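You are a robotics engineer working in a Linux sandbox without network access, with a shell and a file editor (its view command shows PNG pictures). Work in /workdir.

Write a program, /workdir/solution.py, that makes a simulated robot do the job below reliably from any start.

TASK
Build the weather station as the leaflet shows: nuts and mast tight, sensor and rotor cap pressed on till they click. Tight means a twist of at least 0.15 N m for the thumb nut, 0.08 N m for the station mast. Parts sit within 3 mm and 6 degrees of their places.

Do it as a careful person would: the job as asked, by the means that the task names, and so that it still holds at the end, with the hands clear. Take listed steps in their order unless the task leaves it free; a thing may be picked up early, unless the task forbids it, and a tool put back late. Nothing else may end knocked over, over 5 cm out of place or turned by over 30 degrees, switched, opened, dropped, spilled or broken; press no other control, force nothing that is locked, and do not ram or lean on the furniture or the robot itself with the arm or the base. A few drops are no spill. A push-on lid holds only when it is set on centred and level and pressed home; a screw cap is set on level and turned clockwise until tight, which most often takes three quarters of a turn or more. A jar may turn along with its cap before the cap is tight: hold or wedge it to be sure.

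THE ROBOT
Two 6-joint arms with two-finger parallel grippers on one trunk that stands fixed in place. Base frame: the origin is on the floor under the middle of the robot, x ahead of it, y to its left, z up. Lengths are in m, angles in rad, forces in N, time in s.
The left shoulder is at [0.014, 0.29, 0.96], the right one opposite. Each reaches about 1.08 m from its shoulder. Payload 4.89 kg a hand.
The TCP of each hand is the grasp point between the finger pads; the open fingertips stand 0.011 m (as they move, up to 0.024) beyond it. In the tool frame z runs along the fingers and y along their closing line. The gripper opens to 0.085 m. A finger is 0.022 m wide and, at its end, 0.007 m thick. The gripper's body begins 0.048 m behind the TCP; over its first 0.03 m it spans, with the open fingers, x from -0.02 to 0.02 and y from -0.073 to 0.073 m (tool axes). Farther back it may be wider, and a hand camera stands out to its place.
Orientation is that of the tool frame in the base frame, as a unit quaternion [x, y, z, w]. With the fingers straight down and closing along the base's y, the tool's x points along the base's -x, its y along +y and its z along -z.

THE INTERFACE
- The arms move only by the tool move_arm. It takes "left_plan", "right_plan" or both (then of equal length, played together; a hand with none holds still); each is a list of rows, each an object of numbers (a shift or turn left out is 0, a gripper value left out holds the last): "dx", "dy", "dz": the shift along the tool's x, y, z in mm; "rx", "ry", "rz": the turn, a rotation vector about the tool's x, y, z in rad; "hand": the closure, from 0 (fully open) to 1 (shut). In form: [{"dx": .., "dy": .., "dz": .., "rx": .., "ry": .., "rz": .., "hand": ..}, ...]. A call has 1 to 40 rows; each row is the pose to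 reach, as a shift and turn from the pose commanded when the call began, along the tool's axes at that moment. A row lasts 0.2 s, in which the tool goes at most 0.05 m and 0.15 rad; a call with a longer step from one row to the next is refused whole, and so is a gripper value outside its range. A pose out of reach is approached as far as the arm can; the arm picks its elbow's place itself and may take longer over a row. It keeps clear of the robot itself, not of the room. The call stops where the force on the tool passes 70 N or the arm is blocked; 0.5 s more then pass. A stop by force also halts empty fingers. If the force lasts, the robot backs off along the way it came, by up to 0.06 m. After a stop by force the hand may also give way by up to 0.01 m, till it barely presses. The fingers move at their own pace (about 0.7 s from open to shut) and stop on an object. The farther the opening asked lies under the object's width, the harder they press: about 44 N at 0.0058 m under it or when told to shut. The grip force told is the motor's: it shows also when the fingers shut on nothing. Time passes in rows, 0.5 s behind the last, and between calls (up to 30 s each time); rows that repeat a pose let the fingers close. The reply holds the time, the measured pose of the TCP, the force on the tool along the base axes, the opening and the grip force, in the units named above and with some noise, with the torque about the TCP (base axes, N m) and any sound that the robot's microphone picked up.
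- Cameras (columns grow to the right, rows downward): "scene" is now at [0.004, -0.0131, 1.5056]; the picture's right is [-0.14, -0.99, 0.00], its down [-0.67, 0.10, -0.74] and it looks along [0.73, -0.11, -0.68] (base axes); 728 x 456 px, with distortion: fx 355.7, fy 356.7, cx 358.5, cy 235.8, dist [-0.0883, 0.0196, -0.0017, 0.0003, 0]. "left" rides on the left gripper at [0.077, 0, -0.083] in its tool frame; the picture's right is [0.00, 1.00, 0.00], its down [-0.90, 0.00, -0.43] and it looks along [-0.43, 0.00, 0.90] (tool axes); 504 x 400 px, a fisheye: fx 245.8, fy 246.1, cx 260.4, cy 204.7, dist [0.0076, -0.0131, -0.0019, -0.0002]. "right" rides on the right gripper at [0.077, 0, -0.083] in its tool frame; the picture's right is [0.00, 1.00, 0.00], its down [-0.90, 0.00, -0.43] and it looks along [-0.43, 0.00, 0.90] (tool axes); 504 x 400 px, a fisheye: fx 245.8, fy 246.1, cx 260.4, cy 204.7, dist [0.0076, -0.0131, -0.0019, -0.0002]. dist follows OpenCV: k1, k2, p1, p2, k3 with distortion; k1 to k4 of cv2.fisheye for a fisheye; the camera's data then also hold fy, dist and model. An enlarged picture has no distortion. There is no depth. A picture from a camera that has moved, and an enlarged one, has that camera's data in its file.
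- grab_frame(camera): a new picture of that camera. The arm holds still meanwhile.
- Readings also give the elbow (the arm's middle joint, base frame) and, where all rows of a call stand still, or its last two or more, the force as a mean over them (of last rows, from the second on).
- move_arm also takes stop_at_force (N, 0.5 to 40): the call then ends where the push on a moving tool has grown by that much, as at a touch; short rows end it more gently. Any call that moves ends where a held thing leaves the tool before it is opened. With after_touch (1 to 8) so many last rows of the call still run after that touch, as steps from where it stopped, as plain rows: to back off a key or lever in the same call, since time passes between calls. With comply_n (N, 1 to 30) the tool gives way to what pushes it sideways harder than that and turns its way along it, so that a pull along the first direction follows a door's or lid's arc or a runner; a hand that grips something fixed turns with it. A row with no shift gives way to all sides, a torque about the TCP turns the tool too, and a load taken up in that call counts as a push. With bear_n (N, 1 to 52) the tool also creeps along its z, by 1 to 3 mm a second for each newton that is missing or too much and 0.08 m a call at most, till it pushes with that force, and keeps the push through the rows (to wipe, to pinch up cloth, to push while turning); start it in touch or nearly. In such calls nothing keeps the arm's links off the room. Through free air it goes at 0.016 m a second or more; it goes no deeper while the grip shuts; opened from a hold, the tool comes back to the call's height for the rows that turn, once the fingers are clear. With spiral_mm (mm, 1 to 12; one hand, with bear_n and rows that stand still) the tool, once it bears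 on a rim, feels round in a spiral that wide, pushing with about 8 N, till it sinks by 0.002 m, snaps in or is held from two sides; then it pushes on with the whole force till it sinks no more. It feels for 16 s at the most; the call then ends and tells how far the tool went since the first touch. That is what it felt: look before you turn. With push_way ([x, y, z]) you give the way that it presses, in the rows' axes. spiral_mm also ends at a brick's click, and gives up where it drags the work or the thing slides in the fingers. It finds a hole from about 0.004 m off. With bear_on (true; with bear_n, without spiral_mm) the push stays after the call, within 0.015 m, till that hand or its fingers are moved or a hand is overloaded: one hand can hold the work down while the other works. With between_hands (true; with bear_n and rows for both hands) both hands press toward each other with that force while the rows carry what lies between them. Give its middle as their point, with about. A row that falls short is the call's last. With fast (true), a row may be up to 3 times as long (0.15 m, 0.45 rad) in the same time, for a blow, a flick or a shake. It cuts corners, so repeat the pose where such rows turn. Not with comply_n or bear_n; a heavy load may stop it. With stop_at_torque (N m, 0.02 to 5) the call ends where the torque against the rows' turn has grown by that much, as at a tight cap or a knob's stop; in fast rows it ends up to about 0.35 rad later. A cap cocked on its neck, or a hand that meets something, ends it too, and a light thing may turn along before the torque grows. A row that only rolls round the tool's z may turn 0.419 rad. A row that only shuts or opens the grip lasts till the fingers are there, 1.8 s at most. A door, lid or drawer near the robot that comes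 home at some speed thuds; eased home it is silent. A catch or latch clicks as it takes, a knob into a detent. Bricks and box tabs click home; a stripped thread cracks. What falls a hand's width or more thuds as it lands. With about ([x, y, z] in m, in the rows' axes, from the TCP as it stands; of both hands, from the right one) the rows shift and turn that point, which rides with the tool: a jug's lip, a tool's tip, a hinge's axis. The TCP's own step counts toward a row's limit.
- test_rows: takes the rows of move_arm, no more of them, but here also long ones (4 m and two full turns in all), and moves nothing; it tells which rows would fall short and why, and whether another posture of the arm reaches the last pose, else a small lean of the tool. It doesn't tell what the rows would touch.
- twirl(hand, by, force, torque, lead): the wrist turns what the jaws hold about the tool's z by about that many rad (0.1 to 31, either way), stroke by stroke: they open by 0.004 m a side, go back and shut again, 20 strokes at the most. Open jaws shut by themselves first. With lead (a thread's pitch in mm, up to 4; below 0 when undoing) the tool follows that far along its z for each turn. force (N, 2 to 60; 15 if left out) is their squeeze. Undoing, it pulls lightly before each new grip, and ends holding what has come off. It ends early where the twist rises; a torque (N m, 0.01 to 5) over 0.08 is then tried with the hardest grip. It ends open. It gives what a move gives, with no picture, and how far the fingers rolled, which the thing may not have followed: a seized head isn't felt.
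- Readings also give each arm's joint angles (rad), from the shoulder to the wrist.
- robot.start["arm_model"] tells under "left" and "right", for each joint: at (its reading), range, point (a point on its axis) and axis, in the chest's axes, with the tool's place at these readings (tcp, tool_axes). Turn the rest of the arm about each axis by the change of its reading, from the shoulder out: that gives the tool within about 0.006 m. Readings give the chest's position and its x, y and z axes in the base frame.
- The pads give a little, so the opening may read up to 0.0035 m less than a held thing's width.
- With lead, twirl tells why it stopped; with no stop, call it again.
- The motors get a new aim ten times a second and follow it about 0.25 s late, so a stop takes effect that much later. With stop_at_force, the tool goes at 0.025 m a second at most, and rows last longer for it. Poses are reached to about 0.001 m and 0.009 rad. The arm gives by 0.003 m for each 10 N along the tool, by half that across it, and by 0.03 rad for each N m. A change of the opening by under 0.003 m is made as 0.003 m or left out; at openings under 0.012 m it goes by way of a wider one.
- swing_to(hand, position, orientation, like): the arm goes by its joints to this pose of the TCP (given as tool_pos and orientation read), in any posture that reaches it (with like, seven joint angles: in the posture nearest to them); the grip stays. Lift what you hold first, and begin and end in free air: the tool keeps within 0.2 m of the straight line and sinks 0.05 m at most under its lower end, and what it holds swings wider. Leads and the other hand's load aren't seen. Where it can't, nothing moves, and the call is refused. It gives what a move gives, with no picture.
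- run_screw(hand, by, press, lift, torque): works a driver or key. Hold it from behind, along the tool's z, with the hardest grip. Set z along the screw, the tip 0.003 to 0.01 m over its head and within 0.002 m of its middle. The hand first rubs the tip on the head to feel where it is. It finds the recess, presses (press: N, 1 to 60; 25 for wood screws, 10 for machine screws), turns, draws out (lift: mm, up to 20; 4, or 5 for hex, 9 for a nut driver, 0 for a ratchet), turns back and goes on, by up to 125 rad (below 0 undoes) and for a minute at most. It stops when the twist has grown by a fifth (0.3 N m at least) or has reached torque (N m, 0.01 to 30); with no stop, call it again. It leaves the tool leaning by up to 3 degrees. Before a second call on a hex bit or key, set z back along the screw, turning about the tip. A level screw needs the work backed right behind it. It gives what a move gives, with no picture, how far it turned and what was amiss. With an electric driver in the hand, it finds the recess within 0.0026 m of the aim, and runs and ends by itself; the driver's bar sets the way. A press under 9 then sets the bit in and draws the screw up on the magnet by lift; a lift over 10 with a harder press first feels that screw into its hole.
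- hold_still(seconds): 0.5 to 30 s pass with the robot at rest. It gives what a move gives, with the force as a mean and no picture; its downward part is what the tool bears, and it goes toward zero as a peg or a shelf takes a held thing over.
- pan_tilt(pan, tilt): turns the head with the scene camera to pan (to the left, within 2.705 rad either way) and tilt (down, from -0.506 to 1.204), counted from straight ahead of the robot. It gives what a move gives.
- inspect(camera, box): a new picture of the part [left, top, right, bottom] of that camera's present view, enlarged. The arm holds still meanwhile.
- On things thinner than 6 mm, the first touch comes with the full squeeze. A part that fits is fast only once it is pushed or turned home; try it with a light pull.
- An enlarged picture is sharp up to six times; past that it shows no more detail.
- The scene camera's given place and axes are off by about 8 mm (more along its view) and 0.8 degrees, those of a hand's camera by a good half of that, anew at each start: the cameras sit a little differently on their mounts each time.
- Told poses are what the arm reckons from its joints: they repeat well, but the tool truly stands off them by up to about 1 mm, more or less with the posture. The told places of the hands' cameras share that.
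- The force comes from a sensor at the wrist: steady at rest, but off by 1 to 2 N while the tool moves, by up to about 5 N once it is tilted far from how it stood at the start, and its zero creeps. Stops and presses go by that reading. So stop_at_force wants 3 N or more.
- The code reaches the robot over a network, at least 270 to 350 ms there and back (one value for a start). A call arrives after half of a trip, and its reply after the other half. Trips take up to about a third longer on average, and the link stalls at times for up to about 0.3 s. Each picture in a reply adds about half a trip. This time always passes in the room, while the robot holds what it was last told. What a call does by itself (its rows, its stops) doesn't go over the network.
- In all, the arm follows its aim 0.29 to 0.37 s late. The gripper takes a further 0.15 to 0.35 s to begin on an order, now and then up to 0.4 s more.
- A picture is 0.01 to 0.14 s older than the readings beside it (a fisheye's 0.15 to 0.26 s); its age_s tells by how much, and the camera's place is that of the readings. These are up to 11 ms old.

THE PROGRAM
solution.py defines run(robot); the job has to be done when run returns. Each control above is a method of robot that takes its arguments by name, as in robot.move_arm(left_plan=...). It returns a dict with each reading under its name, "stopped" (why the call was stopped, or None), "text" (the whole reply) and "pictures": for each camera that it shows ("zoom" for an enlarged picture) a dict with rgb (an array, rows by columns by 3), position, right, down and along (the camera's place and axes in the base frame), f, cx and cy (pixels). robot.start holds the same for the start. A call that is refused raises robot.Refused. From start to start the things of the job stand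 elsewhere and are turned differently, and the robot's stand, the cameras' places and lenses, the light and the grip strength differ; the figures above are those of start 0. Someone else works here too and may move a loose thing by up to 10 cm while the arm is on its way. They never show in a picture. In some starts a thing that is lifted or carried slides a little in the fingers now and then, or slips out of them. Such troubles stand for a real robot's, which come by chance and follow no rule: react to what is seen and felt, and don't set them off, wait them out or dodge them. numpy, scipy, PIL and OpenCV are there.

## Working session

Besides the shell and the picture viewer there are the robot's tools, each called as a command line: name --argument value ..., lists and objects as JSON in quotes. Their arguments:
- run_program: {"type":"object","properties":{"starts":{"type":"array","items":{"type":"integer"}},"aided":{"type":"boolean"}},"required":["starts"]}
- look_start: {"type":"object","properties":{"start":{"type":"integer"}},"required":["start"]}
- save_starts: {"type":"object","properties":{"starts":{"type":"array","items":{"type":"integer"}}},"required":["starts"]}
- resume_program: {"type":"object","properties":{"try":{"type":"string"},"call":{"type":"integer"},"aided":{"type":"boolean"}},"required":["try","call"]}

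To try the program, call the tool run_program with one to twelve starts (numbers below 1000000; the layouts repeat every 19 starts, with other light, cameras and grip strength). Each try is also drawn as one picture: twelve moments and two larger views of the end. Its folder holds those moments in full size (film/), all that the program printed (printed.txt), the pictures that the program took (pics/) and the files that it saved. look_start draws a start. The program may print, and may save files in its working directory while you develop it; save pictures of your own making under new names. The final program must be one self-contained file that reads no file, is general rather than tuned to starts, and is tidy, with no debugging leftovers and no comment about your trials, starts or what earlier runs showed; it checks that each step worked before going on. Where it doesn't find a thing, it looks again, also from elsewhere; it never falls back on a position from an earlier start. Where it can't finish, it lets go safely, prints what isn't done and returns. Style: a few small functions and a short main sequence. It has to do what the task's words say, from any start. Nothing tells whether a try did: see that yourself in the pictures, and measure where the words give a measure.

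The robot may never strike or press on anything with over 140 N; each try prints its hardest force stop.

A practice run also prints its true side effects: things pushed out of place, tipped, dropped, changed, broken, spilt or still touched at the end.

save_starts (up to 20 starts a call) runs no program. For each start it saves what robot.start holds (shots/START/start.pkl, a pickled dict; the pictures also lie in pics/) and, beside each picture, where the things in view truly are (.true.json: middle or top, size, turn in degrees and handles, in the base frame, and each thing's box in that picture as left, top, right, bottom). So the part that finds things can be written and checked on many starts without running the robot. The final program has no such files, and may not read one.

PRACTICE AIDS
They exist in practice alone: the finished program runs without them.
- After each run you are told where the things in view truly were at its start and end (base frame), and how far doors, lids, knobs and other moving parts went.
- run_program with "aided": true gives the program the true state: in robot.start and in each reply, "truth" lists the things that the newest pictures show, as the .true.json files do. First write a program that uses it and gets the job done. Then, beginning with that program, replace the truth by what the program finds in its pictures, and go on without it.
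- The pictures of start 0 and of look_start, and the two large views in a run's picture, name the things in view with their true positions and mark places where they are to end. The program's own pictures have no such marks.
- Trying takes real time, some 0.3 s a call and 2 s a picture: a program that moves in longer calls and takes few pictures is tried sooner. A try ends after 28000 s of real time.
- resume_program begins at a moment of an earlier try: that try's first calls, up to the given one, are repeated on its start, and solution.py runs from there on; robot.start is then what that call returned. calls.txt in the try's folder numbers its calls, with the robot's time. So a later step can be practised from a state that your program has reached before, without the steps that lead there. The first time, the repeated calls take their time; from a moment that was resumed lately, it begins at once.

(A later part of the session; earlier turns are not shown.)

```bash
cd /workdir && cat core0.py explib.py exp.py
```

```text
import numpy as np, cv2, json, time
from scipy.spatial.transform import Rotation as Rot
UP=np.array([0,0,1.])
def unit(v): return v/np.linalg.norm(v,axis=-1,keepdims=True)
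def pose(p=(0,0,0),rv=(0,0,0)):
    T=np.eye(4); T[:3,:3]=Rot.from_rotvec(rv).as_matrix(); T[:3,3]=p; return T
inv=np.linalg.inv
def down(p,yaw=0,tilt=0):
    """tool at p; yaw 0: camera toward robot; tilt>0: tool points away from the camera's side"""
    return pose(p,(0,0,yaw))@pose(rv=(0,np.pi-tilt,0))
def wrap(a): return (a+np.pi)%(2*np.pi)-np.pi
def ik(side,T):
    s=1 if side=='left' else -1
    z=T[...,:3,2]; W=T[...,:3,3]-0.242*z-np.array([0.06,0.42*s,0.96])
    d=np.hypot(W[...,0],W[...,1]); phi=np.arctan2(W[...,1],W[...,0])+s*np.arcsin(0.134/d)
    r=np.stack([np.cos(phi),np.sin(phi),0*phi],-1); n=np.cross(UP,r)
    u=unit(np.cross(z,n)); P=W-0.1*u; a,h=(P*r).sum(-1),P[...,2]
    c=(a*a+h*h-0.425**2-0.392**2)/(2*0.425*0.392)
    el=np.arccos(np.where(abs(c)<1,c,np.nan)); sh=np.arctan2(h,a)+np.arctan2(0.392*np.sin(el),0.425+0.392*np.cos(el))
    return np.stack([phi,sh,el,np.arctan2(u[...,2],(u*r).sum(-1)),np.arcsin((z*n).sum(-1)),np.arctan2(-(u*T[...,:3,1]).sum(-1),-(u*T[...,:3,0]).sum(-1))],-1)
def fk(side,q):
    s=1 if side=='left' else -1
    phi,sh,el,pitch,swing,roll=q
    T=pose([0.06,0.42*s,0.96],(0,0,phi))@pose([0.425*np.cos(sh)+0.392*np.cos(sh-el),-0.134*s,0.425*np.sin(sh)+0.392*np.sin(sh-el)],(0,-pitch,0))
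    return T@pose([0.1,0,0],(swing,0,0))@pose(rv=(0,np.pi,0))@pose([0,0,0.242],(0,0,-roll))
class Arm:
    def __init__(s,robot,side):
        s.robot,s.side=robot,side; s.read(robot.start); s.fish=robot.start['pictures'].get(side)
    def read(s,r):
        s.r=r; k=s.side+'_'
        s.T=pose(r[k+'tool_pos'],Rot.from_quat(r[k+'orientation']).as_rotvec()); s.width=r[k+'width']; s.force=np.array(r[k+'ft_force']); s.torque=np.array(r[k+'wrist_torque']); return r
    def rows(s,poses,hand=None,**kw):
        rows=[]
        for T in poses:
            D=inv(s.T)@T; rv=Rot.from_matrix(D[:3,:3]).as_rotvec()
            row=dict(zip(('dx','dy','dz','rx','ry','rz'),map(float,[*D[:3,3]*1000,*rv])))
            if hand is not None: row['hand']=hand
            rows.append(row)
        return s.read(s.robot.move_arm(**{s.side+'_plan':rows},**kw))
    def line(s,T,step=0.04,hand=None,**kw):
        D=inv(s.T)@T; rv=Rot.from_matrix(D[:3,:3]).as_rotvec()
        n=int(max(np.linalg.norm(D[:3,3])/step,np.linalg.norm(rv)/0.14))+1
        return s.rows([s.T@pose(D[:3,3]*k/n,rv*k/n) for k in range(1,n+1)],hand,**kw)
    def go(s,T,hand=None):
        q0,q1=ik(s.side,s.T),ik(s.side,T)
        assert np.isfinite(q1).all(),'reach'
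        n=int(max(np.linalg.norm(T[:3,3]-s.T[:3,3])/0.04,abs(q1-q0)[[0,3,4,5]].sum()/0.13))+1
        P=[fk(s.side,q0+(q1-q0)*k/n) for k in range(1,n+1)]
        for k,F in enumerate(P): F[:3,3]=s.T[:3,3]+(T[:3,3]-s.T[:3,3])*(k+1)/n
        for k in range(0,n,20): r=s.rows(P[k:k+20],hand)
        return r
    def grip(s,w,n=1): return s.rows([s.T]*n,float(np.clip(1-w/0.085,0,1)))
    def zoom(s,X,rad):
        C=s.T@MOUNT; d=(inv(C)@np.r_[X,1])[:3]
        th=np.arctan2(np.hypot(d[0],d[1]),d[2]); uv=np.array([260.4,204.7])+246*th*unit(d[:2]); h=max(246*rad/np.linalg.norm(d),33)
        box=[int(max(0,uv[0]-1.26*h)),int(max(0,uv[1]-h)),int(min(504,uv[0]+1.26*h)),int(min(400,uv[1]+h))]
        return s.robot.inspect(camera=s.side,box=box)['pictures']['zoom']
MOUNT=pose([0.077,0,-0.083],(0,-0.4435,0))@pose(rv=(0,0,np.pi/2))
D=np.radians
def obj(x,y,z,yaw=0): return pose(np.array([x,y,z])/1000,(0,0,D(yaw)))
def lift(T,h): return pose([0,0,h])@T
def ok(side,T):
    q=ik(side,T); return np.isfinite(q).all() and abs(q[5])<2.9
def exact(A,T):
    for k in range(2): A.line(T)
def pick(A,T,w,hi=0.08):
    A.go(lift(A.T,max(0,0.93-A.T[2,3]))) if A.T[2,3]<0.92 else None
    H=T.copy(); H[2,3]=max(0.93,T[2,3]+0.03); H[:3,3]+=unit(np.r_[-T[:2,3]+[0.06,0.42*(1 if A.side=='left' else -1)],0])*0.04
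    A.go(H,hand=1-w/0.085); A.go(lift(T,0.03)); exact(A,lift(T,0.02)); r=A.line(T,step=0.005,stop_at_force=6)
    if r['stopped']: print('pick stop',r['stopped'],A.T[:3,3]-T[:3,3])
    A.grip(0); print('held',A.width,A.force,np.round((A.T[:3,3]-T[:3,3])*1000,1)); A.line(lift(T,hi),step=0.02)
def put(A,T,over,w,force=6,open_=True):
    H=A.T.copy(); H[2,3]=max(T[2,3]+over+0.03,0.93); A.line(H)
    A.go(lift(T,over+0.03)); exact(A,lift(T,over+0.004))
    r=A.line(lift(T,-0.003),step=0.004,stop_at_force=force); print('put',np.round((A.T[:3,3]-T[:3,3])*1000,1),A.force,sound(r))
    if open_: A.grip(w); A.line(lift(A.T,over+0.02),step=0.02)
    return r
def sound(r): return [l for l in r['text'].split('\n') if 'sound' in l.lower() or 'click' in l.lower()]
def both(A,O1,O2,z,yaws=(0,180)):
    for y in yaws:
        for y2 in (0,180):
            a=O1@down([0,0,z],D(y)); b=O2@down([0,0,z],D(y+y2))
            if ok(A.side,a) and ok(A.side,b) and abs(ik(A.side,a)[5])<1.9 and abs(ik(A.side,b)[5])<1.9: return a,b
    raise Exception('no grasp')
FOOT=obj(876.6,-193,740,4.2)
def on(x,z,yaw=0): return FOOT@obj(x,0,z,yaw)
def scene(robot,X,h=0.09):
    p=SC; d=np.array(X)-p['position']; u=np.array([d@p['right'],d@p['down']])/(d@p['along']); u=u*(1-0.0883*u@u)*p['f']+[p['cx'],p['cy']]; k=h*p['f']/np.linalg.norm(d)
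    robot.inspect(camera='scene',box=[int(u[0]-1.6*k),int(u[1]-k),int(u[0]+1.6*k),int(u[1]+k)])
import pickle
SC={'position': [0.0039, -0.007, 1.5041], 'right': [-0.0782, -0.9969, 0.0], 'down': [-0.6854, 0.0538, -0.7262], 'along': [0.724, -0.0568, -0.6875], 'f': 330.0, 'cx': 358.5, 'cy': 235.8}
def held(A): A.zoom((A.T@[0,0,0.02,1])[:3],0.045)
class Logged:
    def __init__(s,robot): s.r=robot; s.start=robot.start; s.Refused=robot.Refused; s.n=0
    def __getattr__(s,k):
        def f(**kw):
            r=getattr(s.r,k)(**kw); s.n+=1
            extra=[l for l in r['text'].split('\n') if not l.startswith(('t:','left_','right_','chest','head','left joints','right joints'))]
            if k!='inspect' and (extra or VERB): print(f"[{s.n} {k}] w={r.get('left_width')},{r.get('right_width')}",' | '.join(extra).replace('the force on the tool changed by as much as was asked; the commanded pose now lies on the row\'s line, as far along as the tool got','force')[:500])
            return r
        return f
VERB=False
def put2(A,O,G,top,w,off=(0,0)):
    # G: tool in the part's frame; top: height of the rod tips; descend until a touch
    T=pose([off[0]/1000,off[1]/1000,0])@O@G; over=top-O[2,3]
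    H=A.T.copy(); H[2,3]=T[2,3]+over+0.02; A.line(H)
    A.go(lift(T,over+0.02)); exact(A,lift(T,over+0.004))
    r=A.line(lift(T,-0.008),step=0.004,stop_at_force=6); print('put',np.round((A.T[:3,3]-T[:3,3])*1000,1),A.force,A.width)
    if A.T[2,3]-T[2,3]>0.008:
        held(A)
        r=A.rows([A.T]*3,bear_n=8,spiral_mm=4); print(np.round((A.T[:3,3]-T[:3,3])*1000,1),A.force)
        U=A.T.copy(); U[2,3]=T[2,3]-0.008; r=A.line(U,step=0.004,stop_at_force=8); print('put',np.round((A.T[:3,3]-T[:3,3])*1000,1),A.force,A.width)
    A.grip(w); A.line(lift(A.T,over+0.02),step=0.02)
    return A.T[2,3]-over-0.02-T[2,3]
import pickle
def aim(X,dist,yaw,tilt,beta=0.2):
    T=down([0,0,0],yaw,tilt); ray=T[:3,:3]@[-np.sin(beta),0,np.cos(beta)]
    T[:3,3]=np.array(X)-dist*ray-T[:3,:3]@MOUNT[:3,3]; return T
def zoom(A,X,half):
    d=(inv(A.T@MOUNT)@np.r_[X,1])[:3]; a=unit(np.cross([0,1,0],d)); b=unit(np.cross(d,a))
    P=np.array([d+half*(i*a+j*b) for i in(-1,0,1) for j in(-1,0,1)])
    r=np.hypot(P[:,0],P[:,1])[:,None]+1e-9; uv=np.array([260.4,204.7])+246*np.arctan2(r,P[:,2:])*P[:,:2]/r
    box=np.clip(np.r_[uv.min(0),uv.max(0)],0,[504,400,504,400]).round().astype(int).tolist()
    r=A.robot.inspect(camera=A.side,box=box); p=r['pictures']['zoom']
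    p['rgb']=cv2.imencode('.png',p['rgb'])[1]
    return dict(pic=p,truth=r.get('truth'),box=box,T=A.T.copy(),side=A.side,X=X,half=half,w=A.width)
def run(robot):
    L,R=Arm(robot,'left'),Arm(robot,'right'); log=[]
    def look(A,X,dist,half,name,yaw=None,t0=-0.2,beta=0.2):
        base=np.array([0.06,0.42*(1 if A.side=='left' else -1)])
        y=np.arctan2(X[1]-base[1],X[0]-base[0])*0.3 if yaw is None else yaw
        for tilt in np.arange(t0,t0+0.8,0.1):
            T=aim(X,dist,y,tilt,beta); q=ik(A.side,T@pose([0,0,0])); q2=ik(A.side,lift(T,0.02))
            if np.isfinite(q2).all() and q2[2]>0.3 and abs(q[5])<2.9 and T[0,3]<0.95 and T[2,3]>0.915:
                A.go(T); log.append(dict(zoom(A,X,half),name=name)); return
    for A,O,wide,ys in((R,L,(-0.5,-0.15),(-0.2,-0.46,-0.72)),(L,R,(0.2,),(0.32,0.06))):
        O.go(down([0.5,0.5*(1 if O is L else -1),1.1]))
        for y in wide: look(A,[0.85,y,0.74],0.56,0.27,'wide',t0=-0.1,beta=0.1)
        for k,y in enumerate(ys):
            for x in (0.70,0.96)[::1 if k%2 else -1]: look(A,[x,y,0.74],0.42,0.16,'tile')
        th=[t for e in log for t in e['truth'] if ('foot' if A is R else 'louvre') in t['name']]
        X=min(th,key=lambda t:t['centre'][0]-t['centre'][1])['centre']
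        for yaw in(-2.2,-0.9,0.9,2.2): look(A,X,0.30,0.085,'cal',yaw,t0=0,beta=0.3)
        A.go(down([0.6,0.3*(1 if A is L else -1),1.1]))
    pickle.dump(log,open('log.pkl','wb'))
```

```bash
cd /workdir && cat lib.py data.py t3.py t4.py t6.py
```

```text
import glob as _g
for _f in sorted(_g.glob('/workdir/src/[a-z]_*.py')): exec(compile(open(_f).read(),_f,'exec'))
def draw(view,things,others=None,sc=1,im=None,col=(0,255,0)):
    im=cv2.resize(np.uint8(view.rgb),None,fx=sc,fy=sc) if im is None else im
    for t in things:
        P,S=view.edges(t,things if others is None else others)
        for a,b in zip((view.project(carried(t.T,P-S*.3))+.5)*sc-.5,(view.project(carried(t.T,P+S*.3))+.5)*sc-.5):
            cv2.line(im,tuple(np.round(a*16).astype(int)),tuple(np.round(b*16).astype(int)),col,1,cv2.LINE_AA,4)
    return im
def sheet(ims,f='/workdir/tmp/a.png',cols=4):
    ims=list(ims)+[ims[0]*0]*(-len(ims)%cols); cv2.imwrite(f,np.vstack([np.hstack(ims[k:k+cols]) for k in range(0,len(ims),cols)])[:,:,::-1])
PAL=dict(table=(70,50,40),wood=(200,150,90),grass=(60,110,20),green=(0,170,120),blue=(60,120,255),white=(255,255,255),grey=(170,0,200),yellow=(255,230,0),orange=(255,120,0),red=(255,0,0))
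def classes(view):
    ev=view.colours(); return np.uint8(sum(np.maximum(ev[k],0)[...,None]*np.array(c) for k,c in PAL.items()))
import pickle,glob,cv2,numpy as np
RUNS=sorted(glob.glob('/workdir/runs/01[678]_start*/log.pkl'),key=lambda f:int(f.split('start')[1].split('/')[0])%19)
def survey(k):
    L=pickle.load(open(RUNS[k],'rb'))
    for e in L: e['pic']['rgb']=cv2.imdecode(e['pic']['rgb'],1)
    return L
def truth(L):
    out=[]
    for e in L:
        for t in e['truth']:
            if not any(t['name']==u['name'] and t['centre']==u['centre'] for u in out): out.append(t)
    return out
from lib import *
import lib
from data import survey,truth
import time,sys,pickle
np.set_printoptions(suppress=True,precision=2,linewidth=150)
out={}; ims=[]
for k in range(19):
    L=survey(k); TR=truth(L); cams=dict(left=Camera(),right=Camera()); V=[View(e['pic'],cams[e['side']]) for e in L]
    for side,kind in(('right','foot'),('left','louvre')):
        W=[v for v,e in zip(V,L) if e['name']=='cal' and e['side']==side]; X=[e['X'] for e in L if e['name']=='cal' and e['side']==side][0]
        t=[t for t in TR if t['centre']==list(X)][0]
        th=Thing(kind,pose([t['centre'][0]*1e3,t['centre'][1]*1e3,740])@spin(np.radians(t['yaw']))); T0=th.T.copy()
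        # coarse: colour match per view -> pseudo measurements
        t0=time.time()
        fit(th,W,[],(5,5,.3,.002,.002,.05),reaches=(4,6,4,3,3,3),camera=cams[side],guides=[guide(th,v,v.colours(),[]) for v in W])
        if k in(0,9) and side=='right': ims+=[draw(v,[th],sc=1.3) for v in W]
        E=cams[side].error
        print(k,side,len(W),E[:3,3],turn_of(E)*1e3,'obj',(th.T-T0)[:3,3],'agree',np.array([agreement(th,[v],[]) for v in W]),round(time.time()-t0,2))
    out[k]={s:cams[s].error for s in cams}
pickle.dump(out,open('tmp/cal.pkl','wb'))
sheet(ims,cols=3)
from lib import *
from data import survey,truth
import pickle
np.set_printoptions(suppress=True,precision=2,linewidth=150)
cal=pickle.load(open('tmp/cal.pkl','rb')); fix=pickle.load(open('tmp/fix.pkl','rb'))
def views(k):
    L=survey(k); cams=dict(left=Camera(),right=Camera())
    for s in cams: cams[s].error=cal[k][s]
    return L,[View(e['pic'],cams[e['side']]) for e in L]
if __name__=='__main__':
  rows=[]
  for z in(8,22):
    acc={}
    for k in(0,1,2,3,5,6,8,10,14,15,16,17):
        L,V=views(k); W=[v for v,e in zip(V,L) if e['name']!='cal']
        for kind,T in fix[k][1:]:
            if T[0,0]<0: T=T@spin(pi)
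            t=Thing(kind,T); fit(t,W,[],(9,9,.1,1e-4,1e-4,.1),reaches=(8,6,4,3,3))
            X,Y=np.meshgrid(np.arange(100,-100,-.25),np.arange(140,-140,-.25),indexing='ij'); P=carried(t.T,np.dstack([X,Y,X*0+z]))
            for v in W:
                uv=np.float32(v.project(P)); ok=v.holds(uv)[...,None]*1.
                if ok.mean()>.2: a=acc.setdefault(kind,[0,1e-6]); a[0]+=cv2.remap(v.rgb/v.camera.table,uv,None,1)*ok; a[1]+=ok
    for kind,a in acc.items():
        im=np.uint8(np.clip((a[0]/a[1]-.7)*200,0,255))
        for x in range(-100,101,20): cv2.putText(im,str(x),(2,int((100-x)*4)+4),0,.45,(255,0,0)); im[min(799,(100-x)*4),::8]=(255,0,0)
        for y in range(-140,141,20): cv2.putText(im,str(y),(int((140-y)*4)-10,12),0,.45,(255,0,0)); im[::8,min(1119,(140-y)*4)]=(255,0,0)
        rows.append(im if kind[0]=='r' else im[:,200:920])
  cv2.imwrite('tmp/a.png',np.vstack([np.hstack(rows[:2]),np.hstack(rows[2:])])[:,:,::-1])
from t4 import *
import lib,time,sys,collections
lib.ACCEPT=lambda t,v: t.fill>.1 and t.edges>.3 or t.kind=='mast' and t.edges>.4
N=dict(foot=1,sensor=1,spacer=6,louvre=2,roof=1,nut=2,mast=1,vane=1,collar=1,hub=1,cup=3,cap=1)
out={}
for k in map(int,sys.argv[1:] or range(19)):
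    L,V=views(k); W=[v for v,e in zip(V,L) if e['name']=='wide']; Tl=[v for v,e in zip(V,L) if e['name']=='tile']
    t0=time.time(); sc=Scene(W+Tl); things=sc.things; t1=time.time()
    for v in W: discover(v,sc,['green','blue','white'])
    for v in Tl: discover(v,sc,SIGNS)
    c=collections.Counter(t.kind for t in things)
    print(k,f'{t1-t0:.1f} {time.time()-t1:.1f}s',[int(np.degrees(turn_of(t.T)[2])) for t in things[:2]],{n:c[n]-N[n] for n in N if c[n]!=N[n]},' '.join(f"{t.kind}({t.T[0,3]:.0f},{t.T[1,3]:.0f} up{t.T[2,2]:.1f} f{t.fill:.2f} e{t.edges:.2f})" for t in things[3:] if t.credit<.75 or (t.T[2,2]<.9 and t.kind not in('cup','sensor'))))
    out[k]=[(t.kind,t.T) for t in things]
    if sys.argv[1:]: sheet([draw(v,things) for v in Tl+W[:2]])
if not sys.argv[1:]: pickle.dump(out,open('tmp/things.pkl','wb'))
```

View /workdir/start0/pics/000_scene.png

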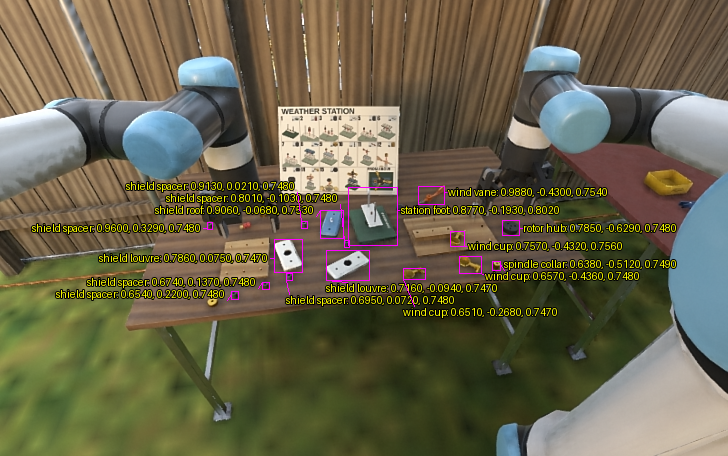

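```bash
cd /workdir && cat mont.py; ls runs/015_start19 runs/015_start19/pics | head -60; cat runs/015_start19/printed.txt | head -80; cat runs/015_start19/calls.txt | tail -30; ls shots | head
```

```text
import sys
from PIL import Image
out=sys.argv[1]; cols=int(sys.argv[2]); sc=float(sys.argv[3]); fs=sys.argv[4:]
ims=[Image.open(f).convert('RGB') for f in fs]
ims=[i.resize((int(i.width*sc),int(i.height*sc)),Image.LANCZOS) for i in ims]
w=max(i.width for i in ims);h=max(i.height for i in ims)
rows=(len(ims)+cols-1)//cols
M=Image.new('RGB',(w*cols,h*rows))
for k,i in enumerate(ims): M.paste(i,((k%cols)*w,(k//cols)*h))
M.save(out)
runs/015_start19:
calls.txt
film
film.png
pics
printed.txt
solution.py

runs/015_start19/pics:
476_zoom.json
476_zoom.png
477_zoom.json
477_zoom.png
479_zoom.json
479_zoom.png
482_zoom.json
482_zoom.png
483_zoom.json
483_zoom.png
488_zoom.json
488_zoom.png
495_zoom.json
495_zoom.png
497_zoom.json
497_zoom.png
501_zoom.json
501_zoom.png
509_zoom.json
509_zoom.png
515_zoom.json
515_zoom.png
518_zoom.json
518_zoom.png
525_zoom.json
525_zoom.png
[1 move_arm] w=0.0405,0.0315 the right tool went since the first touch: [-0.0014, -0.0009, -0.003]
spiral [-1.5 -0.  10.2] [1.  3.3 5.8] [-0.15  0.16 -0.04] 0.0315 1069.1
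press [-1.6 -1.  -3.2] [-0.3  2.8  3.1] [-0.08  0.19 -0.18] 0.0289 1072.6
[7 move_arm] w=0.0405,0.0445 heard: thud
[ 1.38942301e-01  5.96005828e-01  5.48718089e-01 -1.69608299e-17
 -1.21284492e-16 -1.70973863e+00]
block 0.0 [ 0.5  0.2 -0.7] [-0.0003  0.0003 -0.0005]
down [0.5 2.1 5.8] [-0.0003  0.0004 -0.0009]
turn [0.5 2.3 5. ] [-0.07  0.16 -0.01]
turn [-1.3  1.2  3.3] [-0.05  0.11  0.01]
held 0.0256 [ 0.9  0.6 -1.2] [0.1 0.1 0.6]
[41 move_arm] w=0.0405,0.0256 stopped in row 5 (right hand): force
cap [-0.5 -0.1 -1.2] [-0.5  0.8 -0.6] 0.0256
[42 move_arm] w=0.0405,0.0256 the right tool went since the first touch: [-0.0004, -0.0002, -0.0053] | stopped in row 3 (right hand): it sank and bears again, or is held from two sides; the commanded pose is now the measured one
cap [-1.1 -0.4 -6.5] [0.4 0.8 0.9] 0.0256
[44 move_arm] w=0.0405,0.0256 heard: snap
cap [-1.1 -0.4 -7.7] [-2.6  0.4 15.4] 0.0256
cap [-1.1 -0.3 -7.9] [-0.6  0.3 24.6] 0.0256
cap [ -0.4  -0.2 -16. ] [-1.8  0.1 31.2] 0.0249
432 1099.0 s inspect
433 1103.2 s move_arm
434 1103.5 s inspect
435 1105.7 s move_arm
436 1106.9 s move_arm
437 1108.9 s move_arm
438 1109.3 s inspect
439 1113.0 s move_arm
440 1114.8 s move_arm
441 1116.0 s move_arm
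442 1117.3 s move_arm
443 1119.1 s move_arm
444 1120.9 s move_arm
445 1122.4 s move_arm
446 1122.7 s inspect
447 1126.7 s move_arm
448 1128.6 s move_arm
449 1129.9 s move_arm
450 1131.1 s move_arm
451 1131.4 s inspect
452 1133.4 s move_arm
453 1136.2 s move_arm
454 1136.7 s inspect
455 1139.4 s move_arm
456 1142.0 s move_arm
457 1144.7 s move_arm
458 1147.1 s move_arm
459 1148.3 s move_arm
460 1150.3 s move_arm
461 1150.6 s inspect
0
1
10
11
12
13
14
15
16
17
```

```bash
cd /workdir && ls runs/014_start19/pics/*zoom.png runs/013_start19/pics/*zoom.png runs/012_start19/pics/*zoom.png runs/011_start19/pics/*zoom.png runs/010_start19/pics/*zoom.png | wc -l; python3 mont.py tmp/a.png 5 0.75 runs/015_start19/pics/*zoom.png; python3 mont.py tmp/b.png 5 0.75 $(ls runs/010_start19/pics/*zoom.png runs/011_start19/pics/*zoom.png runs/012_start19/pics/*zoom.png | head -20)
```

```text
47
```

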